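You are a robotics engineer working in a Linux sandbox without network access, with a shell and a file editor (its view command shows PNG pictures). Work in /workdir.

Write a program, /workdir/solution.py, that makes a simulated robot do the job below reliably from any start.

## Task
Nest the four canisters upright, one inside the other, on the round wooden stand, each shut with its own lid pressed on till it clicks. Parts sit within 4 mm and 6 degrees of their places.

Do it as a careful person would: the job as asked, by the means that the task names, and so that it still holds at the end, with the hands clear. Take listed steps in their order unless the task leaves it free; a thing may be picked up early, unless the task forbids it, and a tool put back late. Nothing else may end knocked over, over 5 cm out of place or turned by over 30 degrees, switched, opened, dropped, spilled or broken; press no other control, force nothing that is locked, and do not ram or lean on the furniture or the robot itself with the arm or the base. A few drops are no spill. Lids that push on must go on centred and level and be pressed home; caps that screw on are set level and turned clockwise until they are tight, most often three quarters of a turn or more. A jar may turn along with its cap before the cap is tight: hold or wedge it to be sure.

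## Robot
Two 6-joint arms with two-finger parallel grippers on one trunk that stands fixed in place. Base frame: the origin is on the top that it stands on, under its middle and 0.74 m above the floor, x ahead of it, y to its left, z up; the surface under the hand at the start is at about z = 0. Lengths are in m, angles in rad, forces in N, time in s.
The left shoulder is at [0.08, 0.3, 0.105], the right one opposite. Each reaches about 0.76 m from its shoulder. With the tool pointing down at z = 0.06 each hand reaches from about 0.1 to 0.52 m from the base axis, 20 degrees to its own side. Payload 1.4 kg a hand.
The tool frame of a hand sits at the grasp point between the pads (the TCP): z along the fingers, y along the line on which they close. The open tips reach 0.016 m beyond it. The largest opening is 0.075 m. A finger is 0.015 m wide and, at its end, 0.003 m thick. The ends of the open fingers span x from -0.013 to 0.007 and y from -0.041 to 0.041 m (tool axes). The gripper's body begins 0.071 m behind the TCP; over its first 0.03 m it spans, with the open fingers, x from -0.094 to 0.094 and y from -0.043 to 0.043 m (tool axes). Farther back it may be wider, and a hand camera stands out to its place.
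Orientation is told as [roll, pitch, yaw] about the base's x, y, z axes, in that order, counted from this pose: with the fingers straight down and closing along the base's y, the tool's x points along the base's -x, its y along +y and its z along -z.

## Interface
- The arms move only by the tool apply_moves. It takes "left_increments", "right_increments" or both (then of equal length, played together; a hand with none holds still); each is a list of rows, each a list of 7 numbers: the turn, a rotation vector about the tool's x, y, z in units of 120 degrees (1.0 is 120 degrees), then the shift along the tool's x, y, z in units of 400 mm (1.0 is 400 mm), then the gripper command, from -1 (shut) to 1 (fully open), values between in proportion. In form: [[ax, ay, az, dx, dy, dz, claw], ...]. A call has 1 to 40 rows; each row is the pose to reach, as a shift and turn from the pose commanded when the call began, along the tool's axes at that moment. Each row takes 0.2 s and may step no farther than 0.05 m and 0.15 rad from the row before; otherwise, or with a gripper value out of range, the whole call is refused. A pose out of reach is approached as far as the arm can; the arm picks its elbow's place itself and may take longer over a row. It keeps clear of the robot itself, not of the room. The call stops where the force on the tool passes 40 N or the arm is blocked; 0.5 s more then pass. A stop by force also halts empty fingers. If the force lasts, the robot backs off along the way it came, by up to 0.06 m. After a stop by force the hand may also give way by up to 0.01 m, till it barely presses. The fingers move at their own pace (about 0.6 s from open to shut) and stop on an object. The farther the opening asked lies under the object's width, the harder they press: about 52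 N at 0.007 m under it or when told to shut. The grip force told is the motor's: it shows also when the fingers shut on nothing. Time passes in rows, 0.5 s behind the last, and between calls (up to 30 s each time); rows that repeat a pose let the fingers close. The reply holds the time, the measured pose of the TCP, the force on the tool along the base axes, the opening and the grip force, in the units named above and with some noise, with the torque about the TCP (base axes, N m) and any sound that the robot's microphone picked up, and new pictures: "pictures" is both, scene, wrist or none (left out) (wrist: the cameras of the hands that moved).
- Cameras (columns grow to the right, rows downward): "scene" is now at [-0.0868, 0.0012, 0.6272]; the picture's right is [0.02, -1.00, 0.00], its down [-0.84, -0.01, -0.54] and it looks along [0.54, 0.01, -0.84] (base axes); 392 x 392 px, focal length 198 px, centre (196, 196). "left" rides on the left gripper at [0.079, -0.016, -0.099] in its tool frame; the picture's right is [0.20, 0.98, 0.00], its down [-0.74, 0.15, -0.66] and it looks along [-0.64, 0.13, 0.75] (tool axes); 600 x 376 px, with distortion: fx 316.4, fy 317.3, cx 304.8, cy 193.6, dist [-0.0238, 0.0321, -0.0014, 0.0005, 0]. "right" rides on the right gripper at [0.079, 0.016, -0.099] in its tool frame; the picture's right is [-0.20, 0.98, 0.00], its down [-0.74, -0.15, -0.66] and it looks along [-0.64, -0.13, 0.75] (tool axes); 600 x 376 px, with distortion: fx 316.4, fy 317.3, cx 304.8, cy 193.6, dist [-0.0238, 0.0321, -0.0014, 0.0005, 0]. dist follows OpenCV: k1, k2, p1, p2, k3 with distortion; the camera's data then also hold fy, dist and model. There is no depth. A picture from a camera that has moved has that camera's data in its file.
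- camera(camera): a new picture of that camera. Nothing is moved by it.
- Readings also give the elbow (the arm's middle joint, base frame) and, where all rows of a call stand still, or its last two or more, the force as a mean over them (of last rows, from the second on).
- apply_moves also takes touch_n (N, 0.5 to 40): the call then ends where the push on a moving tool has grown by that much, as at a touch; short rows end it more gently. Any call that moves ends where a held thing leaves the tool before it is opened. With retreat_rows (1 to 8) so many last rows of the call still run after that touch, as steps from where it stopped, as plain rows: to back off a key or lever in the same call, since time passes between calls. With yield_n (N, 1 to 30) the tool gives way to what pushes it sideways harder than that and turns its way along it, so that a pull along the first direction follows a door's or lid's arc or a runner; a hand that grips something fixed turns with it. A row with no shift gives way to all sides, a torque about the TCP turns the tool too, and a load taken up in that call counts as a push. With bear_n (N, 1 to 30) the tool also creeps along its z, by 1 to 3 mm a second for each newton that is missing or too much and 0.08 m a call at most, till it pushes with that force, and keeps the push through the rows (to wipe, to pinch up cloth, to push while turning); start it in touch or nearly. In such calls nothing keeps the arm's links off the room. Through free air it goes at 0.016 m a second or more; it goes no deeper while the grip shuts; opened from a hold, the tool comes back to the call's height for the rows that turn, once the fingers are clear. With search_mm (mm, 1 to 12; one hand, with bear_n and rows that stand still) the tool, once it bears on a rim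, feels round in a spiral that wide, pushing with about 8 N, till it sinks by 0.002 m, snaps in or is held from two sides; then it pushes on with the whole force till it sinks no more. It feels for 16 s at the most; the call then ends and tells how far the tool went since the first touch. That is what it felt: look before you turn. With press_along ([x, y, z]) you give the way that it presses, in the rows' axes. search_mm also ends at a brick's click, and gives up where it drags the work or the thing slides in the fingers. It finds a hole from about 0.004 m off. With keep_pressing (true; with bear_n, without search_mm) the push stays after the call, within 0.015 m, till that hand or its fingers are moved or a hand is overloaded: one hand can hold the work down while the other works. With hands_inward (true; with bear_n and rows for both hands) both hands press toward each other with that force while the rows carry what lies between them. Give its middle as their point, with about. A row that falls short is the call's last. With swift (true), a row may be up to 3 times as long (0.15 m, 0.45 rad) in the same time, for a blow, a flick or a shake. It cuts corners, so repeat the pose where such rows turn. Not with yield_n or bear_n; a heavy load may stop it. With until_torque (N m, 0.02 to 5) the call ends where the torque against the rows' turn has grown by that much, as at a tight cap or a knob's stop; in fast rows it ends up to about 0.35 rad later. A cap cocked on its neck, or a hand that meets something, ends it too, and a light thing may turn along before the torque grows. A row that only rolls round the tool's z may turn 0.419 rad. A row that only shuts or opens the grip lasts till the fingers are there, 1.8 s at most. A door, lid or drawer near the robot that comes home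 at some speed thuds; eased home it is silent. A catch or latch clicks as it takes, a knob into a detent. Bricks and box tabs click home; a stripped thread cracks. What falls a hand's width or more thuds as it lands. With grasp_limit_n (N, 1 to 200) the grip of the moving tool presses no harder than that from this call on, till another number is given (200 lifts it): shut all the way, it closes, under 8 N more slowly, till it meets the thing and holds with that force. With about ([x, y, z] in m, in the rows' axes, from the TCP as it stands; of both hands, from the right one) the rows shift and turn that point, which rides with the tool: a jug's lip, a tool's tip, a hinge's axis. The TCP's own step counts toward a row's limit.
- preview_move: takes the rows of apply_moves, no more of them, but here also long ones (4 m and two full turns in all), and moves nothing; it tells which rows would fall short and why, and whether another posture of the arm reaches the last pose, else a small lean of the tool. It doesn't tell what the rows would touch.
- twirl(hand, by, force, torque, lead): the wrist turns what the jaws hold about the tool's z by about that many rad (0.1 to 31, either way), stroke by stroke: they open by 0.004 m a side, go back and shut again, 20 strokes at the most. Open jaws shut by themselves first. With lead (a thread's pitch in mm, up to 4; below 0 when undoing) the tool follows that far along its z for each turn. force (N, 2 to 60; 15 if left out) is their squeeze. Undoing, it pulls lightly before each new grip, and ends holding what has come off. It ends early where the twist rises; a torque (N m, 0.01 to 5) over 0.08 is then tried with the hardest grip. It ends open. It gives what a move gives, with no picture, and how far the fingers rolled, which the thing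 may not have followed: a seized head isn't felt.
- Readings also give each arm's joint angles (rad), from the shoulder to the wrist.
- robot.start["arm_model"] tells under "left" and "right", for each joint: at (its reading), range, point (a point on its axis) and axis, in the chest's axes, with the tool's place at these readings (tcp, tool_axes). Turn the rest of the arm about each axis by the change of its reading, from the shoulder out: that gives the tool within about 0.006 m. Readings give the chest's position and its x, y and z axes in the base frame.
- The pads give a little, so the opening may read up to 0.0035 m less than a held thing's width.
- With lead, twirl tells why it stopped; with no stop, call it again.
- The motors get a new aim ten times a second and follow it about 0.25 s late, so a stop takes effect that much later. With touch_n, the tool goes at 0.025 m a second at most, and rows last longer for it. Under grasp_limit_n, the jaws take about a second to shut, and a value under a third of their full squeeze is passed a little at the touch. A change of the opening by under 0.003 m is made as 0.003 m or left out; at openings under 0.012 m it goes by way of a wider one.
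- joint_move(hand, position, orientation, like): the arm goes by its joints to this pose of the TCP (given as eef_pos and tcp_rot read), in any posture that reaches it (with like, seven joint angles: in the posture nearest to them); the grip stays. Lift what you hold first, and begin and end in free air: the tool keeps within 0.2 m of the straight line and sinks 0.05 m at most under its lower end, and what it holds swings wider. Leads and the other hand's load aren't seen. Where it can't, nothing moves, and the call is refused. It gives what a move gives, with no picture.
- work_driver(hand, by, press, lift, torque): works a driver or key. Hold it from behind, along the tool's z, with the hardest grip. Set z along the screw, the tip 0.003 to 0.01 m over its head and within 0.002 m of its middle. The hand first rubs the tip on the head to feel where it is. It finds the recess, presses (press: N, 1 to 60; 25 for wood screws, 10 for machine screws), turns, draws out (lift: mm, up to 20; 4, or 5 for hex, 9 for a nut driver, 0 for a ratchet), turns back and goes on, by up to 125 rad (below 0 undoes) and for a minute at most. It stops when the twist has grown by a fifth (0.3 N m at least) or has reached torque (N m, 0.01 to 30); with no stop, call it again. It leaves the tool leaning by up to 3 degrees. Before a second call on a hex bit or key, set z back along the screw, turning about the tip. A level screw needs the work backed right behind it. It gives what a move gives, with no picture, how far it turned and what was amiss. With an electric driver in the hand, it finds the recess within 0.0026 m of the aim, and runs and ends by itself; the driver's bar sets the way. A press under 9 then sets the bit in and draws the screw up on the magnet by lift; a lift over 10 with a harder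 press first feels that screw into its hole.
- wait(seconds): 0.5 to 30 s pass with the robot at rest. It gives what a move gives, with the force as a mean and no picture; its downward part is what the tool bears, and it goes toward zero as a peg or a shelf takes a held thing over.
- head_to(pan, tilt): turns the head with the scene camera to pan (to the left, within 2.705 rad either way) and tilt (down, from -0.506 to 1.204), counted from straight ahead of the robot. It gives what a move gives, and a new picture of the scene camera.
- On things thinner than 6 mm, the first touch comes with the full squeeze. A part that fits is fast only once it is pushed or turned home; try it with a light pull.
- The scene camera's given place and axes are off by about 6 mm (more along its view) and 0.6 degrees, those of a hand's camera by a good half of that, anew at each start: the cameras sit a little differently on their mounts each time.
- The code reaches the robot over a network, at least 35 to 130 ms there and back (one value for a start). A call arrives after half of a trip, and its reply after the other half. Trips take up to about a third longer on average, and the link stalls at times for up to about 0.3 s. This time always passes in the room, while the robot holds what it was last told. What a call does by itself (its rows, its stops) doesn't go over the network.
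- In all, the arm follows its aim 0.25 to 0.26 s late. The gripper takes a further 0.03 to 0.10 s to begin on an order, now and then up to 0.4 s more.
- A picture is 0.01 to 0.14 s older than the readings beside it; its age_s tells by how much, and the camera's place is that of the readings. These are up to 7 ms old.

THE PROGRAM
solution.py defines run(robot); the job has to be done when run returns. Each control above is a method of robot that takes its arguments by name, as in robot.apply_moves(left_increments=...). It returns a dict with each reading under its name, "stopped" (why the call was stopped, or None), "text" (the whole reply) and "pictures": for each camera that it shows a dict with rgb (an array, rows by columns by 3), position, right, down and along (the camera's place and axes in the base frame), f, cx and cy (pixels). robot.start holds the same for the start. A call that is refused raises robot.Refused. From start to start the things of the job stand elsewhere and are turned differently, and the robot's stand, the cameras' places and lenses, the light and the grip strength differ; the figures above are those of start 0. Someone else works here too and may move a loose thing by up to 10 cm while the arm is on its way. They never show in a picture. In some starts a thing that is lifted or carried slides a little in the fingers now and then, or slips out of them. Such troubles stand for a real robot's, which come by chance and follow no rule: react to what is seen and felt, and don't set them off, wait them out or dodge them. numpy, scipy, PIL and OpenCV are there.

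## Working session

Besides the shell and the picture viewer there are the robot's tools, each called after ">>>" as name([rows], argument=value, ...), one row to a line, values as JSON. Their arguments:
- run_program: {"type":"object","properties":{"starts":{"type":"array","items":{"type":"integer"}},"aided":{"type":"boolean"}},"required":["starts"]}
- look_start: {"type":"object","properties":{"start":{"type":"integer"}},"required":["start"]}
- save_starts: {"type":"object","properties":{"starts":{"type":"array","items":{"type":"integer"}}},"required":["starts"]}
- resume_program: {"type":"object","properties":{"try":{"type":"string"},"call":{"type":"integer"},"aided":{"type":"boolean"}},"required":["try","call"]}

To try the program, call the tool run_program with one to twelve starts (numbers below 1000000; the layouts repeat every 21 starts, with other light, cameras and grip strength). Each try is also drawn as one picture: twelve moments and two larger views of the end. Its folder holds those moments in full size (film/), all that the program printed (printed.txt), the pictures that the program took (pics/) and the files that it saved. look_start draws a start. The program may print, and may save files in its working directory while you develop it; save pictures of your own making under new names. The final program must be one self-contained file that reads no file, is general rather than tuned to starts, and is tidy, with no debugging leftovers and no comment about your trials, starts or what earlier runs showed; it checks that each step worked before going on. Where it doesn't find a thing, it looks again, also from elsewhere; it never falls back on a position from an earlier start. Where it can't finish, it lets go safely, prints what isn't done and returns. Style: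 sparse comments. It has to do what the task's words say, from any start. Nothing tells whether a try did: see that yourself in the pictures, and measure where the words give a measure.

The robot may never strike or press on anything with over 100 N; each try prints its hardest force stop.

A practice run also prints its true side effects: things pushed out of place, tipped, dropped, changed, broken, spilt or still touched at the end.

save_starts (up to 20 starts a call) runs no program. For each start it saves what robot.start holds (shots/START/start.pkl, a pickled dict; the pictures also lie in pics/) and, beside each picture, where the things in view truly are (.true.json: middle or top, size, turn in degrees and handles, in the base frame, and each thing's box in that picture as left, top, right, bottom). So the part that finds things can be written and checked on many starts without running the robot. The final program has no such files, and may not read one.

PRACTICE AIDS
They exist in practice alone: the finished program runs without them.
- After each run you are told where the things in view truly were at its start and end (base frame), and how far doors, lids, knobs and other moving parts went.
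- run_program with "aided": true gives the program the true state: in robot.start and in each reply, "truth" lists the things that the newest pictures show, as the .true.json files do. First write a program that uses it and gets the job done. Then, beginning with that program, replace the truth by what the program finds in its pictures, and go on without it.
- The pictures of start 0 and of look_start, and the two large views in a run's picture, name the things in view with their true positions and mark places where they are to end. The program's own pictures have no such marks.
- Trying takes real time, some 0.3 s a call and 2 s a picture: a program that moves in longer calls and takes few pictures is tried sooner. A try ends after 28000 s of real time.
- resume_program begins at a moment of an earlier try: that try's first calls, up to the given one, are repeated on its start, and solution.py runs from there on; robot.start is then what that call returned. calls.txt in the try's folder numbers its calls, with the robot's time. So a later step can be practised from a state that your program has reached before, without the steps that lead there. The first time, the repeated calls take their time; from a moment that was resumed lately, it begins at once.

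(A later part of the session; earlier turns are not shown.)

```bash
cd /workdir/dev && cat src/p2.py
```

```text
def finger_points(opening, sign, fractions):
    """Points along the four long edges of a finger, in the tool frame."""
    z, near, far, thick = (np.interp(fractions, range(4), column) for column in FINGER.T)
    return np.array([np.c_[x, sign * (opening / 2 + t), z] for x in (near, far) for t in (0 * thick, thick)])


def leeway(joints):
    return np.minimum(joints - JOINT_LOW, JOINT_HIGH - joints).min(-1)


class Arm:
    """One arm: its kinematics, its camera, and where it truly is."""

    def __init__(self, name, belief):
        self.name, self.belief = name, belief
        self.side = 1 if name == 'left' else -1
        self.mirror = np.array([1., self.side, 1.])
        self.base = BASE * self.mirror
        first = len(ERROR_SPREAD) * (self.side < 0)
        self.slot = slice(first, first + len(ERROR_SPREAD))
        self.mount, self.trim = np.zeros(6), np.zeros(6)
        self.load = self.load_axes = self.command = None
        self.grip = FULL_OPENING
        self.calibrated = self.parked = self.in_step = False

    def read(self, reply):
        axes = Rotation.from_euler('xyz', reply[self.name + '_tcp_rot']).as_matrix() @ DOWN
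        self.joints = self.solve(np.array(reply[self.name + '_eef_pos']), axes)[0]
        self.opening = reply[self.name + '_gripper_width']

    def heading(self, place):
        return np.arctan2(place[..., 1] - self.base[1], place[..., 0] - self.base[0])

    def reach(self, place):
        return norm((place - self.base)[..., :2])

    def solve(self, place, axes):
        """Joint angles for one or many tool poses, and the room that is left to the arm's limits."""
        axes = axes * np.outer(self.mirror, self.mirror)
        wrist = (place - self.base) * self.mirror + axes @ WRIST
        heading = np.arctan2(wrist[..., 1], wrist[..., 0])
        local = turn(-heading[..., None] * UP) @ axes @ DOWN
        pitch = np.arctan2(local[..., 0, 2], local[..., 2, 2])
        r = norm(wrist[..., :2]) - SHOULDER_R + WRIST_LINK * np.sin(pitch)
        z = wrist[..., 2] - SHOULDER_Z + WRIST_LINK * np.cos(pitch)
        span = np.hypot(r, z)
        shoulder = np.arctan2(r, z) - np.arccos(
            np.clip((UPPER_ARM ** 2 + span ** 2 - FOREARM ** 2) / (2 * UPPER_ARM * span), -1, 1))
        elbow = np.pi + FOREARM_BEND - np.arccos(
            np.clip((UPPER_ARM ** 2 + FOREARM ** 2 - span ** 2) / (2 * UPPER_ARM * FOREARM), -1, 1))
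        joints = np.stack([-heading, shoulder, elbow, np.pi + pitch - shoulder - elbow,
                           np.pi / 2 - np.arcsin(local[..., 1, 2].clip(-1, 1)),
                           np.arctan2(local[..., 1, 0], local[..., 1, 1])], -1)
        return joints, np.minimum(leeway(joints), 5 * (UPPER_ARM + FOREARM - span))

    def skeleton(self, joints):
        """A point on each joint's axis, the axes, and the tool's pose, for one or many postures."""
        first, shoulder, elbow, wrist, tilt, roll = np.moveaxis(joints, -1, 0)[..., None]
        x, y, z = np.eye(3)
        plane = turn(-first * z)
        upper = plane @ turn(shoulder * y)
        fore = plane @ turn((shoulder + elbow - FOREARM_BEND) * y)
        link = plane @ turn((shoulder + elbow + wrist - np.pi) * y)
        hand = link @ turn((tilt - np.pi / 2) * x)
        tool = hand @ turn(roll * z) @ DOWN
        points = np.cumsum([0 * plane @ z, plane @ [SHOULDER_R, 0, SHOULDER_Z], UPPER_ARM * upper @ z,
                            FOREARM * fore @ z, -WRIST_LINK * link @ z, 0 * plane @ z, -tool @ WRIST], 0)
        points = points * self.mirror + self.base
        axes = np.array([-plane @ z] + [plane @ y] * 3 + [link @ x, hand @ z]) * self.mirror * self.side
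        return points[:6], axes, (points[6], tool * np.outer(self.mirror, self.mirror))

    def give(self, joints, force, at=np.zeros(3)):
        """How far the command must lead the joints for a force at a point of the tool frame."""
        points, axes, (place, tool) = self.skeleton(joints)
        return np.moveaxis(np.cross(axes, place + tool @ at - points) @ force, 0, -1) / STIFFNESS

    def sag(self, joints):
        if not self.load:
            return self.give(joints, .5 * UP)
        middle = self.load_axes @ (self.belief.mean[self.load.slot][:3] + self.load.top / 2 * UP)
        return self.give(joints, .5 * UP) + self.give(joints, self.load.weight * UP, middle)

    def lag(self):
        return self.command - self.joints - self.sag(self.joints)

    def error_basis(self, joints):
        """How each of the errors shifts and turns the tool."""
        points, axes, (place, tool) = self.skeleton(joints)

        def shift(direction):
            return np.concatenate([direction + 0 * place, 0 * place], -1)

        def twist(direction, about):
            return np.concatenate([np.cross(direction, place - about), direction + 0 * place], -1)

        by_joint = np.concatenate([np.cross(axes, place - points), axes], -1)
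        upper, fore = np.diff(points[1:4], axis=0)
        masses = [(points[1] + upper / 2, 12), (points[2] + fore / 2, 10), ((points[4] + place) / 2, 11),
                  (place, self.load.weight if self.load else 0)]
        flexes = [by_joint[i] * sum(weight * np.cross(axes[i], points[i] - at)[..., 2:] for at, weight in masses[i - 1:])
                  for i in (1, 2, 3)]
        gains = by_joint * np.moveaxis(joints - [0, .3, 1.5, 1.2, 1.57, 0], -1, 0)[..., None]
        tool_axes = np.moveaxis(tool, -1, 0)
        return np.stack([*map(shift, np.eye(3)), *(twist(axis, self.base) for axis in np.eye(3)), *by_joint[1:],
                         *gains, *flexes, shift(upper), shift(fore), twist(upper / UPPER_ARM, points[1]),
                         twist(fore / FOREARM, points[2]), twist(np.cross(axes[0], axes[1]), points[1]),
                         *map(shift, tool_axes), *(twist(axis, place) for axis in tool_axes),
                         *[shift(0 * UP)] * 3], -1)

    def error(self, joints):
        return np.split(self.error_basis(joints) @ self.belief.mean[self.slot], 2, -1)

    def pose(self, joints=None):
        """Where the tool truly is, now or at other readings."""
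        joints = self.joints if joints is None else joints
        (place, axes), (shift, twist) = self.skeleton(joints)[2], self.error(joints)
        return place + shift, turn(twist) @ axes

    def posture(self, places, axes, rounds=3):
        """What the joints read when the tool truly is at these poses, and the room left to their limits."""
        joints, room = self.solve(places, axes)
        for _ in range(rounds):
            shift, twist = self.error(joints)
            joints, room = self.solve(places - shift, turn(-twist) @ axes)
        return joints, room

    def state(self, place, axes):
        """A pose as heading, reach, height, yaw against the heading, outward pitch and sideways tilt."""
        heading = self.heading(place)
        tilt, pitch, yaw = Rotation.from_matrix(turn(-heading * UP) @ axes @ DOWN).as_euler('xyz')
        return np.array([heading, self.reach(place), place[2], yaw, -pitch, tilt])

    def poses(self, states):
        heading, reach, z, yaw, pitch, tilt = states.T
        axes = Rotation.from_euler('xyz', np.stack([tilt, -pitch, heading + yaw], -1)).as_matrix() @ DOWN
        return self.base + ring(reach, z, heading), axes

    def lookout(self, heading, reach, z):
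        """The posture at this place whose tool points down most steeply."""
        states = np.array([[heading, reach, z, 0, pitch, 0] for pitch in np.arange(.1, .9, .03)])
        joints, room = self.posture(*self.poses(states), 1)
        return joints[np.argmax(room > .07)]

    def load_frame(self):
        place, axes = self.pose()
        return place, axes @ self.load_axes

    def hold(self):
        """How the hand holds its load."""
        state = self.belief.mean[self.load.slot]
        level = turn(-np.r_[state[3:], 0])
        return Hold(self.load, -level @ state[:3], level @ self.load_axes.T, self.opening, self.opening)

    def aim(self, view, pose=None):
        """Puts the view's camera where it is believed to be."""
        place, axes = pose or self.pose()
        view.eye = place + axes @ ((CAMERA_AT + self.mount[:3]) * self.mirror)
        view.axes = axes @ (turn(self.mount[3:]) @ turn(CAMERA_TURN) * np.outer(self.mirror, [self.side, 1, 1]))
        view.lens = np.zeros(3) if pose else self.belief.mean[self.slot][-3:]

    def mask_fingers(self, view):
        self.aim(view, (np.zeros(3), np.eye(3)))
        view.blind[:] = 0
        for sign in (-1, 1):
            for section in range(3):
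                view.cover(view.blind, finger_points(self.opening, sign, [section, section + 1]).reshape(-1, 3), 5)
        view.cover(view.blind, np.mgrid[-60:9:68, -70:71:140, -90:-58:31].reshape(3, -1).T * MM, 6)

    def calibrate_mount(self, views):
        """Finds how the camera sits on the hand from the outline of the fully open fingers."""
        points, tangents = [], []
        for sign in (-1, 1):
            for edge, stop in ((1, 1.95), (2, 1.8)):
                fractions = np.linspace(.05, stop, 18)
                line = finger_points(FULL_OPENING, sign, fractions)[edge]
                points.append(line)
                tangents.append(finger_points(FULL_OPENING, sign, fractions + .01)[edge] - line)
            points.append(finger_points(FULL_OPENING, sign, [0])[:2].mean(0))
            tangents.append([[0, MM, 0]])
        points, tangents = np.vstack(points), 1e3 * np.vstack(tangents)
        tool = np.zeros(3), np.eye(3)
        view = views[0]
        self.mount = np.zeros(6)
        self.aim(view, tool)
        normals = view.normals(points, tangents)
        shifts = np.mgrid[-8:9, -8:9, -8:9].reshape(3, -1).T * 1.5 * MM
        pixels = view.project(points - shifts[:, None] * self.mirror)
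        score = 0
        for each in views:
            grey = cv2.GaussianBlur(np.log(each.light), (0, 0), 1.6).mean(2)
            slope = abs((view.read(np.dstack(np.gradient(grey)[::-1]), pixels) * normals).sum(-1))
            score = score + (slope / (slope + .02)).mean(1)
        self.mount[:3] = shifts[score.argmax()]
        stiffness = np.diag(np.repeat([3 * MM, .005], 3) ** -2.)
        for reach in (4, 3, 2, 1.5, 1, 1):
            self.aim(view, tool)
            pixels, normals = view.project(points), view.normals(points, tangents)
            offsets, scores = np.array([each.nearest_edges(pixels, normals, reach) for each in views]).swapaxes(0, 1)
            by_shift = view.by_shift(points, normals)
            rows = np.c_[-by_shift * self.mirror, np.cross(by_shift, points - view.eye) * self.mirror * self.side]
            weighted = rows.T * 4 / len(views)
            self.mount += np.linalg.solve(weighted * scores.sum(0) @ rows + stiffness,
                                          weighted @ (scores * offsets).sum(0) - stiffness @ self.mount)

    def links(self, joints):
        """Spheres along the arm's links: their middles and radii."""
        points, _, (place, tool) = self.skeleton(joints)
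        grip = place + tool @ [WRIST[0], 0, -.11]
        parts = [(points[0], points[1], 3, .05), (points[1], points[2], 9, .036), (points[2], points[3], 8, .05),
                 (points[3], points[4], 3, .042), (points[4], grip, 3, .034)]
        middles = np.concatenate([np.linspace(a, b, count, axis=-2) for a, b, count, _ in parts], -2)
        return middles, np.concatenate([[radius] * count for _, _, count, radius in parts])

    def hand(self, opening):
        """Spheres that stand for the fingers, the gripper's body and the camera, in the tool frame."""
        fingers = [finger_points(opening, sign, np.r_[0, .33, .67, 1:2:.25, 2, 3]).reshape(-1, 3) for sign in (-1, 1)]
        body = np.mgrid[-84:-3:20, -33:34:22, -91:-71:19].reshape(3, -1).T * MM
        camera = CAMERA_AT * self.mirror
        stalk = np.linspace(camera, [WRIST[0], 0, -.14], 6)[1:]
        middles = np.vstack(fingers + [body, stalk, camera])
        return middles, np.r_[np.zeros(2 * len(fingers[0])), [10 * MM] * (len(body) + len(stalk)), 21 * MM]
```

```bash
cd /workdir/dev && cat src/p3.py
```

```text
class Hold:
    """A way to hold a thing: the tool's pose from the thing's origin, for a hand that comes along x."""

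    def __init__(self, thing, offset, axes, opening, width):
        self.thing, self.offset, self.axes, self.opening, self.width = thing, offset, axes, opening, width
        self.pitch = np.arccos(-axes[2, 2].clip(-1, 1))

    @classmethod
    def choices(cls, thing):
        """Lids and shut canisters are held by the knob, narrow canisters across, wide ones by the rim."""
        for pitch in (.05, .2, .33, .46, .6, .74, .86):
            axes = turn([0, -pitch, 0]) @ DOWN
            tip = axes @ [(-.5 + 5 * pitch) * MM, 0, FINGER[0, 0]]
            lowest = (axes @ [FINGER[0, 1], 0, FINGER[0, 0]])[2]
            if thing.has_knob:
                yield cls(thing, np.r_[-tip[:2], thing.lid_z + SKIRT + 2.5 * MM - lowest], axes, 45 * MM, 2 * KNOB_R)
            elif 2 * thing.radius < FULL_OPENING - 10 * MM:
                yield cls(thing, np.r_[-tip[:2], thing.height - 24 * MM - lowest], axes, FULL_OPENING, 2 * thing.radius)
            else:
                for side in (-1, 1):
                    wall = np.array([0, side * (thing.radius - WALL / 2), thing.height - 11 * MM])
                    yield cls(thing, wall - axes @ [-3 * MM, 0, 5 * MM], axes, 30 * MM, WALL + 2 * MM)

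    def tool(self, places, yaws):
        frames = turn(np.asarray(yaws)[..., None] * UP)
        return places + frames @ self.offset, frames @ self.axes

    def origins(self, places, axes):
        return places - axes @ (self.axes.T @ self.offset)

    def tilts(self, axes):
        return np.arccos((axes[..., 2, :] @ self.axes[2]).clip(-1, 1))


class Planner:
    """Finds holds, stances, ways, free spots and the next move."""

    def __init__(self, belief, arms):
        self.belief, self.arms = belief, arms
        self.table = None

    def obstacles(self, arm):
        """Upright cylinders: the thing, its place, radius and top, and the margin for doubt."""
        yield None, np.zeros(3), 50 * MM, 1., 0.
        yield None, arm.base * [1, -1, 1], 120 * MM, 1., 0.
        for thing in self.belief.standing():
            place, doubt = self.belief.place(thing), 0. if thing.confirmed else 20 * MM
            if thing.has_knob:
                yield thing, place, KNOB_R + doubt, place[2] + thing.top, doubt / 4
            yield thing, place, thing.width + doubt, place[2] + thing.top - 16 * MM * thing.has_knob, doubt / 4

    def clearance(self, arm, places, axes, opening, hold=None, touching=()):
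        """How far the arm, the hand and its load stay from everything, at each of the poses."""
        def gaps(points, place, radius, top):
            aside, above = np.hypot(points[..., 0] - place[0], points[..., 1] - place[1]) - radius, points[..., 2] - top
            return np.where((aside > 0) & (above > 0), np.hypot(aside, above), np.maximum(aside, above))

        middles, radii = arm.hand(opening)
        hand = places[:, None] + middles @ axes.swapaxes(1, 2)
        links, link_radii = arm.links(arm.solve(places, axes)[0])
        points, radii = np.hstack([hand, links]), np.r_[radii, link_radii]
        nearest = [(hand[..., 2] - radii[:len(middles)]).min(1) + 10 * MM,
                   (gaps(hand, arm.base, 55 * MM, .16) - radii[:len(middles)]).min(1)]
        if hold:
            origins, width = hold.origins(places, axes), hold.thing.width
            origins[:, 2] -= width * hold.tilts(axes)
            nearest += [gaps(origins, arm.base, 55 * MM + width, 1.), origins[:, 2] + 5 * MM + bool(touching)]
        for thing, place, radius, top, doubt in self.obstacles(arm):
            if hold and thing is hold.thing and thing not in touching:
                continue
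            counted = radii > 0 if thing in touching else radii >= 0
            nearest.append((gaps(points[:, counted], place, radius, top) - radii[counted]).min(1) - doubt)
            if hold and thing not in touching:
                nearest.append(gaps(origins, place, radius + width, top) - doubt + 7 * MM * bool(touching))
        return np.min(nearest, 0)

    def stance(self, arm, hold, place, rise, touching, force=0., care=1.):
        """The best yaw for going straight up or down at the place, and its merit; None if there is none."""
        turns = np.array([0, -.35, .35, -.7, .7, -1.05, 1.05, -1.4, 1.4])
        heights = np.linspace(0, rise, 4)
        places, axes = hold.tool(place + np.tile(heights, len(turns))[:, None] * UP,
                                 arm.heading(place) + turns.repeat(len(heights)))
        joints, room = arm.posture(places, axes, 1)
        pressed = leeway(joints + arm.give(joints, -force * UP))[::len(heights)]
        room = np.minimum(room.reshape(len(turns), -1).min(1), pressed)
        if room.max() < .05 * care:
            return None
        gaps = self.clearance(arm, places, axes, hold.opening, hold, touching).reshape(len(turns), -1).min(1)
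        merit = np.minimum(gaps, ROOMY) / ROOMY - .25 * abs(turns) + 2 * np.minimum(room, .12)
        merit[(gaps < TIGHT * care) | (room < .05 * care)] = -np.inf
        return (arm.heading(place) + turns[merit.argmax()], merit.max()) if merit.max() > -np.inf else None

    def route(self, arm, start, goal, opening, hold=None, care=1.):
        """A way between two postures, as a list of legs (posture, length, clearance); None if there is none."""
        lean = .8 if not hold else .05 if hold.thing.is_full else .3

        def clearance(postures):
            places, axes = arm.pose(postures)
            gaps = self.clearance(arm, places, axes, opening, hold)
            return np.where(hold.tilts(axes) > lean + .04, -1., gaps) if hold else gaps

        random, count = self.belief.random, 400
        first, last = (arm.state(*arm.pose(posture)) for posture in (start, goal))
        parts = np.r_[np.zeros(count), np.ones(count), random.uniform(-.15, 1.15, count)]
        vias = first + parts[:, None] * (last - first)
        vias[:, :4] += random.normal(size=(3 * count, 4)) * [.2, .08, 0, .3] * random.random((3 * count, 1))
        vias[-count:, 1] = random.uniform(.18, .55, count)
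        vias[:, 2] = np.maximum(vias[:, 2] + random.uniform(-.05, .2, 3 * count), min(first[2], last[2]))
        vias[:, 4] += lean * random.random(3 * count) ** 2
        postures, room = arm.posture(*arm.poses(vias[random.permutation(3 * count)]), 1)
        postures = np.vstack([start, goal, postures[room > .03][:300]])
        gaps = clearance(postures)
        keep = np.r_[0, 1, 2 + np.flatnonzero(gaps[2:] > 2 * TIGHT * care)[:150]]
        postures, least = postures[keep], np.minimum(gaps[keep] - MM, TIGHT * care)
        lengths = norm((postures[:, None] - postures) * LEVERS)
        costs, checked = lengths + .03, {}
        for _ in range(int(250 / care)):
            totals, following = dijkstra(costs, indices=1, return_predecessors=True)
            if totals[0] > 50:
                break
            nodes = [0]
            while nodes[-1] != 1:
                nodes.append(following[nodes[-1]])
            legs = list(zip(nodes, nodes[1:]))
            if all(leg in checked for leg in legs):
                return [(postures[b], lengths[a, b], checked[a, b]) for a, b in legs]
            for a, b in set(legs) - set(checked):
                gaps = clearance(np.linspace(postures[a], postures[b], int(lengths[a, b] / (15 * MM)) + 3))
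                checked[a, b] = checked[b, a] = gaps.min()
                cramped = lengths[a, b] * 6 * np.maximum(1 - gaps / ROOMY, 0).mean()
                costs[a, b] = costs[b, a] = costs[a, b] + (cramped if gaps.min() > min(least[[a, b]]) else 100)
        return None

    def goal(self, thing, seat):
        """Where the thing belongs on its seat, how high it has to hover over that, and what it may touch."""
        if not isinstance(seat, Thing):
            return seat, HOVER, (thing,)
        depth = OVERLAP if thing.is_lid else seat.height - (RECESS_Z if seat.is_stand else FLOOR)
        below = [other for other in self.belief.standing() if seat in (other.seat, other) or seat.seat is other]
        return self.belief.place(seat) + (seat.height - depth) * UP, depth + 22 * MM, (thing, *below)

    def delivery(self, arm, hold, seat, care=1.):
        """The stance in which the held thing can be put on its seat, which may be a spot on the table."""
        force = 28. * (hold.thing.is_lid and isinstance(seat, Thing))
        if force and hold.pitch > .68:
            return None
        return self.stance(arm, hold, *self.goal(hold.thing, seat), force, care)

    def lift(self, thing):
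        """How high the thing is lifted, and what the fingers may come close to."""
        return self.goal(thing, thing.seat)[1:] if thing.seat else (HOVER, (thing,))

    def assess(self, thing, seats):
        """How nearly the thing can be brought to one of the seats, and the move that does it, if there is one."""
        place, (rise, touching) = self.belief.place(thing), self.lift(thing)
        holds = list(Hold.choices(thing))
        picks = {(arm, hold): self.stance(arm, hold, place, rise, touching) for arm in self.arms for hold in holds}
        level = 0
        for seat in seats:
            ends = {(arm, hold): self.delivery(arm, hold, seat) for arm, hold in picks}
            for arm in self.arms:
                level = max(level, any(picks[arm, hold] for hold in holds) + any(ends[arm, hold] for hold in holds))
            options = [(arm, hold) for arm, hold in picks if picks[arm, hold] and ends[arm, hold]]
            options.sort(key=lambda option: 1.2 * option[1].pitch - picks[option][1] - ends[option][1])
            for arm, hold in options[:4]:
                level = 3
                goal, hover, _ = self.goal(thing, seat)
                places = np.array([place + rise * UP, goal + hover * UP])
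                start, end = arm.posture(*hold.tool(places, [picks[arm, hold][0], ends[arm, hold][0]]))[0]
                if (self.route(arm, start, end, hold.opening, hold)
                        and self.route(arm, arm.joints, start, hold.opening)):
                    return 5, (arm, hold, picks[arm, hold][0], seat)
        return level + .5 * any(picks.values()), None

    def spots(self, thing, near):
        """Free spots on the table for the thing, best first; they suit the arm that is nearest to a place."""
        places = np.mgrid[0:.7:.02, -.9:.9:.02, 0:1].reshape(3, -1).T
        arm, other = sorted(self.arms, key=lambda arm: arm.reach(near))
        inside = -(places[:, :2] @ self.table[:, :2].T + self.table[:, 2]).max(1) - .6 * thing.width
        gaps = np.min([norm((places - place)[:, :2]) - radius - thing.width - .25 * min(top, .14)
                       for each, place, radius, top, _ in self.obstacles(arm) if each is not thing], 0)
        away = norm(places - self.belief.place(thing))
        merit = np.minimum(gaps, 50 * MM) - .5 * np.maximum(abs(arm.reach(places) - .35) - .05, 0) - .04 * away
        nearest = np.minimum(arm.reach(places), other.reach(places))
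        usable = (inside > 0) & (gaps > 0) & (nearest > .2) & (nearest < .56) & (away > 40 * MM * (not thing.holder))
        chosen = []
        for place in places[usable][np.argsort(-merit[usable])]:
            if len(chosen) < 14 and all(norm(place - spot) > 70 * MM for spot in chosen):
                chosen.append(place)
        return chosen

    def imagine(self, mover, spot, thing, seats):
        """How nearly the thing could be brought to a seat if the mover stood at the spot."""
        kept = self.belief.mean.copy()
        self.belief.mean[mover.slot][:2] = spot[:2]
        level = self.assess(thing, seats)[0]
        self.belief.mean = kept
        return level

    def next_move(self, thing, seats, spared=()):
        """The move (arm, hold, yaw, seat) that brings the thing to a seat, or else one that helps toward that."""
        level, move = self.assess(thing, seats)
        if move or len(spared) > 2:
            return move
        ends = [self.belief.place(thing), self.goal(thing, seats[0])[0]]
        standing = self.belief.standing(*spared)
        bases = [other.seat for other in standing]
        parties = [other for other in standing if other is thing or other is seats[0]]
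        others = sorted(set(standing) - set(parties),
                        key=lambda other: norm(ends - self.belief.place(other)).min() - other.width - other.top)
        best = level, None
        for mover in parties + others:
            if mover.is_stand or mover in bases or (mover.seat and mover is not thing):
                continue
            if mover not in parties and self.imagine(mover, np.full(2, 9.), thing, seats) <= best[0]:
                continue
            levels = []
            for spot in self.spots(mover, ends[mover is thing]):
                levels.append((self.imagine(mover, spot, thing, seats), spot))
                if sum(reached == 5 for reached, _ in levels) > 2:
                    break
            top = max((reached for reached, _ in levels), default=0)
            if top > best[0]:
                move = self.next_move(mover, [spot for reached, spot in levels if reached == top], (*spared, thing))
                best = (top, move) if move else best
            if best[0] == 5:
                break
        return best[1]
```

```bash
cd /workdir/dev && cat src/p4.py
```

```text
class Driver:
    """Moves the arms and takes pictures."""

    def __init__(self, robot):
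        self.robot = robot
        self.belief = Belief()
        self.arms = [Arm(name, self.belief) for name in ('left', 'right')]
        self.planner = Planner(self.belief, self.arms)
        self.take(robot.start)

    def take(self, reply):
        self.reply = reply
        for arm in self.arms:
            arm.read(reply)
        return reply

    def send(self, arm, postures, **options):
        path = np.vstack([arm.command, postures])
        places, axes = arm.skeleton(path)[2]
        steps = np.maximum(norm(np.diff(places, axis=0)) / .04, norm(turn_of(axes[1:] @ axes[:-1].swapaxes(1, 2))) / .12)
        path = np.vstack([np.linspace(a, b, int(count) + 2)[1:] for a, b, count in zip(path, path[1:], steps)])
        path = path.clip(JOINT_LOW, JOINT_HIGH)
        for part in np.array_split(path, (len(path) + 39) // 40):
            (origin, frame), (places, axes) = arm.skeleton(arm.command)[2], arm.skeleton(part)[2]
            rows = np.c_[turn_of(frame.T @ axes) / (2 * np.pi / 3), (places - origin) @ frame / .4,
                         np.full(len(part), 2 * arm.grip / FULL_OPENING - 1)]
            reply = self.take(self.robot.apply_moves(**{arm.name + '_increments': rows.tolist()}, **options))
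            arm.command = part[-1]
            if reply['stopped']:
                arm.command, arm.in_step = arm.joints, False
                raise Trouble(reply['stopped'])
        return reply

    def get_in_step(self, arm):
        """Makes the commanded pose known; the hand has to be in free air."""
        place, axes = arm.skeleton(arm.joints)[2]
        arm.command = arm.joints
        self.take(self.robot.joint_move(hand=arm.name, position=place.tolist(),
                                        orientation=Rotation.from_matrix(axes @ DOWN).as_euler('xyz').tolist()))
        arm.in_step = True

    def drive(self, arm, wanted):
        """Takes the arm through postures, and gives by how much its joints then miss the last one."""
        lead = np.linspace(arm.lag(), arm.trim, len(wanted) + 1)[1:]
        self.send(arm, wanted + arm.sag(wanted) + lead)
        if (abs(arm.lag()) > BLOCKED).any():
            self.send(arm, [arm.joints])
            raise Trouble('the hand is held up')
        return wanted[-1] - arm.joints

    def glide(self, arm, axes, *places):
        """Goes through the places in straight lines."""
        here, now = arm.pose()
        path, frames = [], []
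        for place in places:
            twist = turn_of(axes @ now.T)
            parts = eased(1 + (norm(place - here) + .1 * norm(twist)) / (12 * MM))[:, None]
            path.append(here + parts * (place - here))
            frames.append(turn(parts * twist) @ now)
            here, now = place, axes
        return self.drive(arm, arm.posture(np.vstack(path), np.vstack(frames))[0])

    def settle(self, arm, place, axes, tolerance):
        """Goes to a true pose. The joints stick, so a miss is mended by coming down anew."""
        for attempt in range(10):
            miss = self.glide(arm, axes, *[place + HOP * UP] * (attempt > 0), place)
            arm.trim = (arm.trim + .6 * miss).clip(-BLOCKED / 2, BLOCKED / 2)
            if norm((place - arm.pose()[0]) * [1, 1, .4]) < tolerance * (1 + .15 * attempt):
                return
        raise Trouble('the hand does not get there')

    def travel(self, arm, goal):
        routes = (self.planner.route(arm, arm.joints, goal, arm.opening, arm.load and arm.hold(), care)
                  for care in (1, .8, .6, .4))
        legs = next(filter(None, routes), None)
        if not legs:
            raise Trouble('no free way')
        postures = [arm.joints]
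        for via, length, clearance in legs:
            step = np.clip(clearance, 10 * MM, 22 * MM if arm.load else 35 * MM)
            postures += [*(postures[-1] + eased(length / step)[:, None] * (via - postures[-1])), via]
        arm.trim, arm.parked = np.zeros(6), False
        self.drive(arm, np.array(postures[1:]))
        self.belief.drift(arm)

    def bear_down(self, arm, force):
        """Lets the hand rest where it is and push straight down."""
        return self.send(arm, [arm.joints + arm.give(arm.joints, -force * UP)] * 2)

    def set_grip(self, arm, opening, force=200):
        arm.grip = opening
        self.send(arm, [arm.command], grasp_limit_n=force)

    def mask_arms(self, view, arms):
        for arm in arms:
            for middle, radius in zip(*arm.links(arm.joints)):
                depth = (middle - view.eye) @ view.axes[:, 2]
                if depth > radius:
                    cv2.circle(view.blind, view.project(middle).round().astype(int).tolist(),
                               int((radius + 15 * MM) * view.picture['f'] / depth), 1, -1)
            place, axes = arm.pose()
            view.cover(view.blind, place + arm.hand(arm.opening)[0] @ axes.T, 4)

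    def head_view(self, reply):
        view = View(self.take(reply)['pictures']['scene'])
        self.mask_arms(view, self.arms)
        return view

    def snapshot(self, arm):
        return self.send(arm, [arm.command], pictures='wrist')

    def hand_view(self, arm, reply):
        view = View(self.take(reply)['pictures'][arm.name])
        arm.mask_fingers(view)
        arm.aim(view)
        self.mask_arms(view, [other for other in self.arms if other is not arm])
        return view


class Worker(Driver):
    """Finds the things and does the job."""

    def __init__(self, robot):
        super().__init__(robot)
        self.things = self.belief.things

    # Finding things

    def survey(self):
        views = [self.head_view(self.robot.start)]
        for arm in self.arms:
            arm.command = arm.joints
            self.glide(arm, *arm.pose(arm.lookout(arm.heading(arm.pose()[0]), .34, .22))[::-1])
            self.get_in_step(arm)
            self.park(arm)
        self.search(views + self.head_views())
        self.find_all()
        footprints = [self.belief.place(thing) + ring(thing.radius, 0, around(16)) for thing in self.belief.present]
        self.planner.table = ConvexHull(np.vstack(footprints + [arm.base for arm in self.arms])[:, :2]).equations

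    def head_views(self):
        return [self.head_view(self.robot.head_to(pan=pan, tilt=.9)) for pan in (-.5, .5)]

    def nearest_arm(self, thing):
        return min(self.arms, key=lambda arm: arm.reach(self.belief.place(thing)))

    def search(self, views):
        """Gives the things that are not found their likeliest places in the views, the surest first."""
        finds = {}
        while True:
            for thing in self.belief.present:
                if not thing.found and thing not in finds:
                    finds[thing] = max((self.belief.spot(thing, view) for view in views), key=lambda find: find[1])
            best = max(finds, key=lambda thing: finds[thing][1] + .3 * (not thing.is_lid), default=None)
            if not best:
                return
            place, score = finds[best]
            if score > .25:
                self.belief.put(best, place, 15 * MM)
            finds = {thing: find for thing, find in finds.items() if norm(find[0] - place) > thing.width + best.width}
            if not best.found:
                return

    def observe(self, arm, view, reach=.65):
        """Tracks what the view shows, nearest first; tells for each thing whether it was seen, missed or hidden."""
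        things = [thing for thing in self.belief.present if thing.found]
        distances = {thing: norm(self.belief.place(thing) - view.eye) for thing in things}
        return {thing: self.belief.track(thing, view, arm) if distances[thing] < reach else None
                for thing in sorted(things, key=lambda thing: (not thing.holder, distances[thing]))}

    def look(self, arm, *needed):
        """Updates the belief from a new picture, and tells whether all the needed things showed in it."""
        seen = self.observe(arm, self.hand_view(arm, self.snapshot(arm)), .45)
        for thing in needed:
            if seen[thing] is False:
                self.lose(thing)
                raise Trouble(f'the {thing.name} is not where it was')
        return all(seen[thing] for thing in needed)

    def lose(self, thing):
        if not thing.confirmed:
            thing.not_at.append(self.belief.place(thing))
        if thing.holder:
            thing.holder.load = None
        thing.found = thing.confirmed = False
        thing.holder = thing.seat = None

    def sweep(self, arm):
        """Looks over the arm's side of the table, which also shows how its camera and its readings are off."""
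        self.set_grip(arm, FULL_OPENING)
        replies = []
        for reach, z, headings in ((.21, .19, (1.15, .6, .05, -.5, -1.)), (.36, .21, (-.8, -.3, .2, .7))):
            for heading in headings:
                self.travel(arm, arm.lookout(heading * arm.side, reach, z))
                replies.append(self.snapshot(arm))
        arm.calibrate_mount([View(reply['pictures'][arm.name]) for reply in replies])
        arm.calibrated = True
        results = [self.observe(arm, self.hand_view(arm, reply)) for reply in replies]
        for thing in results[0]:
            if not thing.confirmed and any(result[thing] is False for result in results):
                self.lose(thing)
        if not all(thing.found for thing in self.belief.present):
            self.search([self.hand_view(arm, reply) for reply in replies])

    def inspect(self, thing):
        arm = self.nearest_arm(thing)
        self.use(arm)
        for aside in (0, .3, -.3):
            if thing.confirmed or not thing.found:
                return
            place = self.belief.place(thing)
            self.travel(arm, arm.lookout(arm.heading(place) + aside, np.clip(.7 * arm.reach(place) - .02, .19, .48), .2))
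            if self.observe(arm, self.hand_view(arm, self.snapshot(arm)))[thing] is False:
                break
        if not thing.confirmed:
            self.lose(thing)

    def find_all(self):
        for attempt in range(6):
            for thing in self.belief.standing():
                if thing.found and not thing.confirmed:
                    self.inspect(thing)
            if all(thing.confirmed for thing in self.belief.present):
                return
            if attempt % 3 == 2:
                for arm in self.arms:
                    self.use(arm)
                    self.sweep(arm)
            elif not all(thing.found for thing in self.belief.present):
                for arm in self.arms:
                    self.park(arm)
                self.search(self.head_views())
        raise Trouble('cannot find the ' + ', '.join(t.name for t in self.belief.present if not t.confirmed))

    # Handling things

    def park(self, arm):
        if not arm.parked:
            self.travel(arm, arm.lookout(1.65 * arm.side, .22, .21))
            arm.parked = True

    def use(self, arm):
        for other in self.arms:
            if other is not arm:
                self.park(other)
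        if not arm.calibrated:
            self.sweep(arm)

    def pick(self, arm, hold, yaw):
        thing = hold.thing
        rise = self.planner.lift(thing)[0]
        start = self.belief.place(thing)

        def above(height):
            return hold.tool(self.belief.place(thing) + height * UP, yaw)

        self.set_grip(arm, hold.opening)
        self.travel(arm, arm.posture(*above(rise))[0])
        self.belief.loosen(thing, .5 * MM)
        for height in (rise, 5 * MM):
            if not self.look(arm, thing) and height == rise:
                thing.confirmed = False
                raise Trouble(f'the {thing.name} does not show')
            if norm(self.belief.place(thing) - start) > 12 * MM:
                raise Trouble(f'the {thing.name} has moved')
            self.settle(arm, *above(5 * MM if height == rise else 0), 2 * MM if height == rise else MM)
        self.set_grip(arm, 0., 10 + 12 * thing.weight)
        if not hold.width - 5 * MM < arm.opening < hold.width + 5 * MM:
            self.set_grip(arm, hold.opening)
            self.belief.loosen(thing, 5 * MM)
            raise Trouble(f'the grip on the {thing.name} failed')
        place, axes = arm.pose()
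        frame = turn(yaw * UP)
        offset = (self.belief.place(thing) - place) @ frame
        arm.load, arm.load_axes, thing.holder, thing.seat = thing, axes.T @ frame, arm, None
        self.belief.put(thing, offset, 1.5 * MM, .7 * MM, .012)
        self.glide(arm, axes, place + rise * UP)
        self.look(arm, thing)

    def hover(self, arm, seat, yaw, offset, tolerance):
        place = self.planner.goal(arm.load, seat)[0]
        self.settle(arm, *arm.hold().tool(place + offset, yaw), tolerance)

    def peek(self, arm, seat, yaw):
        """Holds the load to each side of the seat in turn, so that the seat shows; tells whether it did."""
        place, rise, _ = self.planner.goal(arm.load, seat)
        seen = False
        for side in (1, -1):
            offsets = rise * UP + np.linspace(0, side * .8 * seat.radius, 6)[:, None] * turn(yaw * UP)[:, 1]
            hold = arm.hold()
            poses = hold.tool(place + offsets, np.full(6, yaw))
            free = (self.planner.clearance(arm, *poses, arm.opening, hold) > TIGHT) & (arm.posture(*poses)[1] > .02)
            self.hover(arm, seat, yaw, offsets[max(np.cumprod(free).sum() - 1, 0)], 6 * MM)
            seen |= self.look(arm, arm.load, seat)
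        return seen

    def touch_down(self, arm, seat, yaw, height):
        """Lowers the load from that height until something holds it up; gives the height at which it rests."""
        self.hover(arm, seat, yaw, height * UP, .4 * MM)
        goal = self.planner.goal(arm.load, seat)[0]
        for wanted in np.arange(height - 2 * MM, -10 * MM, -2 * MM):
            place, axes = arm.hold().tool(goal + wanted * UP, yaw)
            self.drive(arm, place[None], axes[None])
            height = self.belief.place(arm.load)[2] - goal[2]
            if height > wanted + 3 * MM:
                break
        return height

    def press(self, arm):
        for force in (4, 8, 12, 16, 20, 24, 28, 32):
            if self.bear_down(arm, force).get('heard'):
                return True
        return False

    def release(self, arm, opening):
        thing = arm.load
        self.bear_down(arm, 1.)
        place = self.belief.place(thing)
        self.set_grip(arm, opening)
        arm.load = thing.holder = None
        return place

    def deliver(self, arm, seat):
        """Puts the load on its seat, which is a thing or a spot on the table."""
        thing, on_table = arm.load, not isinstance(seat, Thing)
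        stance = self.planner.delivery(arm, arm.hold(), seat, .3)
        if not stance:
            raise Trouble(f'no room to put the {thing.name} down')
        yaw = stance[0]
        goal, rise, _ = self.planner.goal(thing, seat)
        self.travel(arm, arm.posture(*arm.hold().tool(goal + rise * UP, yaw))[0])
        self.belief.loosen(thing, .3 * MM, .3 * MM, .003)
        if on_table:
            self.look(arm, thing)
        else:
            self.belief.loosen(seat, .5 * MM)
            if not self.peek(arm, seat, yaw):
                raise Trouble(f'the {seat.name} does not show')
        self.hover(arm, seat, yaw, rise * UP, 2 * MM)
        nested = not (on_table or thing.is_lid or seat.is_stand)
        if nested:
            self.hover(arm, seat, yaw, 8 * MM * UP, 1.5 * MM)
            self.look(arm, thing, seat)
        height = self.touch_down(arm, seat, yaw, 4 * MM if on_table or nested else rise - 16 * MM)
        shut = thing.is_lid and not on_table
        if shut and not self.press(arm):
            self.bear_down(arm, 1.)
            self.hover(arm, seat, yaw, rise * UP, 6 * MM)
            self.belief.loosen(seat, 2 * MM)
            self.belief.loosen(thing, MM, MM, .03)
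            raise Trouble(f'the {thing.name} did not click')
        place = self.release(arm, next(Hold.choices(thing)).opening)
        if shut:
            seat.lid, seat.weight = thing, seat.weight + thing.weight
            for inner in [thing] + [other for other in self.belief.present if other.seat is seat]:
                seat.weight += inner.weight * (inner is not thing)
                seat.is_full |= inner is not thing
                self.belief.present.remove(inner)
            self.belief.loosen(seat, 1.5 * MM)
            thing = seat
        else:
            thing.seat = None if on_table else seat
            self.belief.put(thing, np.r_[place[:2], goal[2]], 2 * MM, .3 * MM)
        place, axes = arm.pose()
        self.settle(arm, place + max(rise, HOVER) * UP, axes, 6 * MM)
        self.look(arm, thing)

    def advance(self, thing, seat):
        """Puts the thing on its seat, or does one move that helps toward that."""
        move = self.planner.next_move(thing, [seat])
        if not move:
            raise Trouble(f'no way to bring the {thing.name} to the {seat.name}')
        arm, hold, yaw, seat = move
        ready = arm.calibrated
        self.use(arm)
        if ready:
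            self.pick(arm, hold, yaw)
            self.deliver(arm, seat)

    def undone(self):
        steps = [(self.things[thing], self.things[seat]) for thing, seat in STEPS]
        return [(thing, seat) for thing, seat in steps if thing.seat is not seat and seat.lid is not thing]

    def work(self):
        self.survey()
        for _ in range(30):
            if not self.undone():
                break
            try:
                self.advance(*self.undone()[0])
            except Trouble:
                self.find_all()
        for arm in self.arms:
            self.park(arm)


def run(robot):
    Worker(robot).work()
```

```bash
cd /workdir/dev && cat harness.py && cat ../solution.py && cat x4.py x5.py && cat mk.sh n.sh pics.py
```

```text
"""Development wrapper: records calls, prints belief against truth."""
import pickle,time,sys,traceback
SRC=''.join(open(f'/workdir/dev/src/p{i}.py').read() for i in (1,2,3,4))
import types,os,linecache
if not os.path.exists('/workdir/dev/all.py') or open('/workdir/dev/all.py').read()!=SRC: open('/workdir/dev/all.py','w').write(SRC)
nest=sys.modules['nest']=types.ModuleType('nest');G=nest.__dict__
exec(compile(SRC,'/workdir/dev/all.py','exec'),G);globals().update({k:v for k,v in G.items() if not k.startswith('__')})
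np.set_printoptions(precision=1,suppress=True,linewidth=200)
KEY={'wooden':'stand','flour':'flour canister','sugar':'sugar canister','coffee':'coffee canister','tea':'tea canister','large':'large lid','medium':'medium lid','small':'small lid','tiny':'tiny lid'}
class Rec:
    def __init__(s,robot):
        s.r=robot;s.start=robot.start;s.Refused=robot.Refused;s.log=[('start',{},robot.start)];s.T={};s.upd(robot.start);s.pics=0
    def upd(s,r):
        for t in r.get('truth',[]):
            k=t['name'].split()[0]
            if k in KEY: s.T[KEY[k]]=t
    def __getattr__(s,n):
        def f(**k):
            r=getattr(s.r,n)(**k);s.log.append((n,k,r));s.upd(r);s.pics+=len(r.get('pictures') or ())
            if r.get('stopped') or r.get('heard'): say('   !',r.get('stopped'),r.get('heard'))
            return r
        return f
    def save(s):
        L=[]
        for n,k,r in s.log:
            r=dict(r);r.pop('text',None)
            r['pictures']={c:dict(p,rgb=cv2.imencode('.png',p['rgb'])[1]) for c,p in (r.get('pictures') or {}).items()}
            L.append((n,k,r))
        pickle.dump(L,open('log.pkl','wb'))
REC=[None];OUT=[]
def say(*a): OUT.append('%3d '%(BASE_CALL[0]+len(REC[0].log)-1)+' '.join(map(str,a)))
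def short(x):
    if isinstance(x,(Thing,Arm)): return x.name.replace(' canister','')
    if isinstance(x,Hold): return '%s p%.2f y%.0f'%(short(x.thing),x.pitch,x.offset[1]*1e3)
    if isinstance(x,np.ndarray): return str((x*1e3).round(1))
    if isinstance(x,float): return '%.3f'%x
    if isinstance(x,(list,tuple)): return '[%d]'%len(x)
    return str(x)
def wrap(cls,name,after=None,before=True):
    f=getattr(cls,name)
    def g(self,*a,**k):
        if before: say(name,*map(short,a))
        try: o=f(self,*a,**k)
        except Trouble as e:
            if not getattr(e,'told',0): say('   TROUBLE in',name,e);e.told=1
            raise
        if after: after(self,o,*a)
        return o
    setattr(cls,name,g)
def foot(n):
    t=REC[0].T[n];return np.array([*t['centre'][:2],t['foot_top_z'][0]])
def rel(w,a,b):
    T=REC[0].T
    if a.name in T and b.name in T:
        return 'true %s tilt %s'%(short(foot(a.name)-foot(b.name)),T[a.name]['tilt'])
    return ''
def after_observe(w,o,arm,view,*a):
    say('    see',' '.join('%s%s%s'%(t.name[:3],{True:'+',False:'-',None:'?'}[r],FITS.get(t.name,'')) for t,r in o.items() if r is not None or t.name in FITS));FITS.clear();BEST.clear()
FITS={};BEST={}
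def after_fit(b,o,t,*a):
    if o and o[3]+.3*o[4]>BEST.get(t.name,-9):
        BEST[t.name]=o[3]+.3*o[4];FITS[t.name]='%d/%d/%.1f'%(o[3]*100,o[4]*100,norm(o[0][:3])*1e3)
def after_search(w,o,*a):
    say('    found',[(t.name[:3],int(norm((w.belief.place(t)-foot(t.name))[:2])*1e3) if t.name in REC[0].T else '') for t in w.belief.present if t.found and not t.confirmed])
def after_touch(w,h,arm,seat,*a):
    g=w.planner.goal(arm.load,seat)[0]
    say('    rests at %.1f'%(h*1e3),'believed',short(w.belief.place(arm.load)-g),'held tilt',short(w.belief.mean[arm.load.slot][3:]))
def after_deliver(w,o,arm,seat):
    if isinstance(seat,Thing):
        t=seat.lid or [x for x in w.belief.present if x.seat is seat][0]
        say('    => ',rel(w,t,seat),'believed',short(w.belief.place(t)-w.belief.place(seat)) if not seat.lid else '')
def after_pick(w,o,arm,hold,yaw):
    say('    held',short(w.belief.mean[hold.thing.slot]),'planned',short(-hold.offset),'w %.1f'%(arm.opening*1e3),'lag',short(arm.lag()))
def instrument():
    for n in ('sweep','inspect','park','lose','advance'): wrap(Worker,n)
    wrap(Worker,'pick',after_pick);wrap(Worker,'deliver',after_deliver);wrap(Worker,'touch_down',after_touch,False);wrap(Worker,'search',after_search)
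    wrap(Worker,'observe',after_observe,False);wrap(Belief,'fit',after_fit,False)
    wrap(Driver,'bear_down',lambda w,o,arm,f:say('    bear',f,'z %.1f'%(arm.pose()[0][2]*1e3),short(arm.pose()[0][:2]),o[arm.name+'_contact_force']),False)
def main(robot,job=None,tail=12):
    REC[0]=r=Rec(robot);t0=time.time();c0=time.process_time()
    try: (job or G['run'])(r)
    except Exception: say('Traceback',' < '.join('%s:%d'%(f.name,f.lineno) for f in traceback.extract_tb(sys.exc_info()[2])[::-1] if f.name!='g'),repr(sys.exc_info()[1]))
    say('calls',len(r.log),'pics',r.pics,'real %.0f cpu %.0f'%(time.time()-t0,time.process_time()-c0))
    r.save();open('notes.txt','w').write('\n'.join(OUT)+'\n')
    print('\n'.join([l for l in OUT if 'TROUBLE' in l or '=>' in l or ('!' in l and 'snap' not in l) or 'Traceback' in l or ' calls ' in l][-tail:]))
def load(path):
    L=pickle.load(open(path,'rb'))
    for n,k,r in L:
        for p in r['pictures'].values(): p['rgb']=cv2.imdecode(p['rgb'],1)
    return L

def checkpoint(w):
    d={k:v for k,v in w.__dict__.items() if k not in('robot','reply')}
    pickle.dump((d,REC[0].T),open('ck_%d.pkl'%(BASE_CALL[0]+len(REC[0].log)-1),'wb'))
BASE_CALL=[0]
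def restore(robot,run,call):
    w=Worker.__new__(Worker);d,T=pickle.load(open(f'/workdir/runs/{run}/ck_{call}.pkl','rb'));w.__dict__.update(d);w.robot=robot
    robot.T={**T,**robot.T};BASE_CALL[0]=call;w.take(robot.start);return w
import sys; sys.path.insert(0,'/workdir/dev')
import harness,x5
harness.instrument()
def run(robot):
    harness.main(robot,x5.job,30)
from harness import *
def to_grasp(w,arm,thing,pitch,turnby=0.):
    hold=min(Hold.choices(thing),key=lambda h:abs(h.pitch-pitch));yaw=arm.heading(w.belief.place(thing))+turnby
    above=lambda h:hold.tool(w.belief.place(thing)+h*UP,yaw)
    w.use(arm);w.set_grip(arm,hold.opening);w.travel(arm,arm.posture(*above(HOVER))[0]);w.look(arm,thing)
    w.settle(arm,*above(5*MM),2*MM);w.look(arm,thing);w.settle(arm,*above(0),MM)
    return hold,yaw
def job(robot):
    w=restore(robot,'014_start17',55);L,R=w.arms;T=w.things
    for arm,name,pitch,tb in ((R,'tiny lid',.33,.14),(R,'large lid',.05,.55),(L,'tea canister',.05,0),(L,'flour canister',.6,0)):
        t=T[name];hold,yaw=to_grasp(w,arm,t,pitch,tb)
        for f in (6,15,30,200):
            w.set_grip(arm,0.,f);r=w.snapshot(arm);tr=REC[0].T[name]
            say('=>',name,f,'w %.1f'%(arm.opening*1e3),r[arm.name+'_grip_force'],tr['centre'],tr['size'],tr['tilt'],'yaw %.0f'%np.degrees(yaw))
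            w.set_grip(arm,hold.opening)
        p,A=arm.pose();w.glide(arm,A,p+HOVER*UP)
from harness import *
def approach(w,arm,thing,seat,pitch=None):
    opts=[h for h in Hold.choices(thing) if pitch is None or abs(h.pitch-pitch)<.03]
    for hold in opts:
        st=w.planner.stance(arm,hold,w.belief.place(thing),*w.planner.lift(thing))
        if st and w.planner.delivery(arm,hold,seat): break
    w.use(arm);w.pick(arm,hold,st[0])
    yaw=w.planner.delivery(arm,arm.hold(),seat,.3)[0];goal,rise,_=w.planner.goal(thing,seat)
    w.travel(arm,arm.posture(*arm.hold().tool(goal+rise*UP,yaw))[0]);w.peek(arm,seat,yaw);w.hover(arm,seat,yaw,rise*UP,2*MM)
    return yaw
def state(w,arm,seat,yaw):
    t=arm.load;g=w.planner.goal(t,seat)[0];p,A=w.belief.pose(t);F=turn(yaw*UP)
    return '%s tilt %s'%(short((p-g)@F),short((A[:,2]@F)[:2]))
def job(robot):
    w=restore(robot,'014_start17',55);L,R=w.arms;T=w.things;arm=R
    lid,can=T['small lid'],T['coffee canister']
    yaw=approach(w,arm,lid,can);checkpoint(w);F=turn(yaw*UP)
    for d in ([0,0],[1.5,0],[-1.5,0],[0,1.5],[0,-1.5],[3,0],[-3,0],[0,3],[0,-3],[5,0],[0,5]):
        off=F@np.r_[d,0]*MM
        w.hover(arm,can,yaw,off+13*MM*UP,.6*MM);s0=state(w,arm,can,yaw)
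        p,A=arm.hold().tool(w.planner.goal(lid,can)[0]+off-2*MM*UP,yaw);w.glide(arm,A,p);s1=state(w,arm,can,yaw)
        w.bear_down(arm,3.);s2=state(w,arm,can,yaw);w.snapshot(arm)
        say('=>',d,s0,'|',s1,'|',s2,'|',rel(w,lid,can),REC[0].T[can.name]['centre'])
        w.bear_down(arm,0.);w.hover(arm,can,yaw,25*MM*UP,3*MM);w.belief.loosen(can,1*MM);w.belief.loosen(lid,.5*MM,.5*MM,.01);w.look(arm,lid,can)
#!/bin/bash
# usage: mk.sh starts...
export OMP_NUM_THREADS=1 OPENBLAS_NUM_THREADS=1
python -c "import harness"
printf '%s\n' "$@" | xargs -P2 -I{} timeout 280 python mock.py {} 2>&1 | sort -n | cut -c1-420
#!/bin/bash
grep -v '^ *File\|^ *[~^]' /workdir/runs/$1/notes.txt | cut -c1-170 | awk -v a=${2:-0} -v b=${3:-99999} '$1+0>=a && $1+0<=b'
"""pics.py RUN x0,y0,x1,y1 scale cols idx... : crops of logged wrist pictures (idx = index in this run's log)"""
from harness import *
from plot import sheet
L=load(f'/workdir/runs/{sys.argv[1]}/log.pkl');x0,y0,x1,y1=map(int,sys.argv[2].split(','));s=float(sys.argv[3]);P=[]
base=int(os.environ.get('BASE',0))
for i in map(int,sys.argv[5:]):
    for c,p in L[i-base][2]['pictures'].items():
        im=cv2.resize(p['rgb'][y0:y1,x0:x1,::-1],None,fx=s,fy=s,interpolation=cv2.INTER_CUBIC).copy();cv2.putText(im,str(i),(4,14),0,.5,(0,0,255));P.append(im)
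sheet(P,int(sys.argv[4]),'/workdir/dev/m0.png')
```

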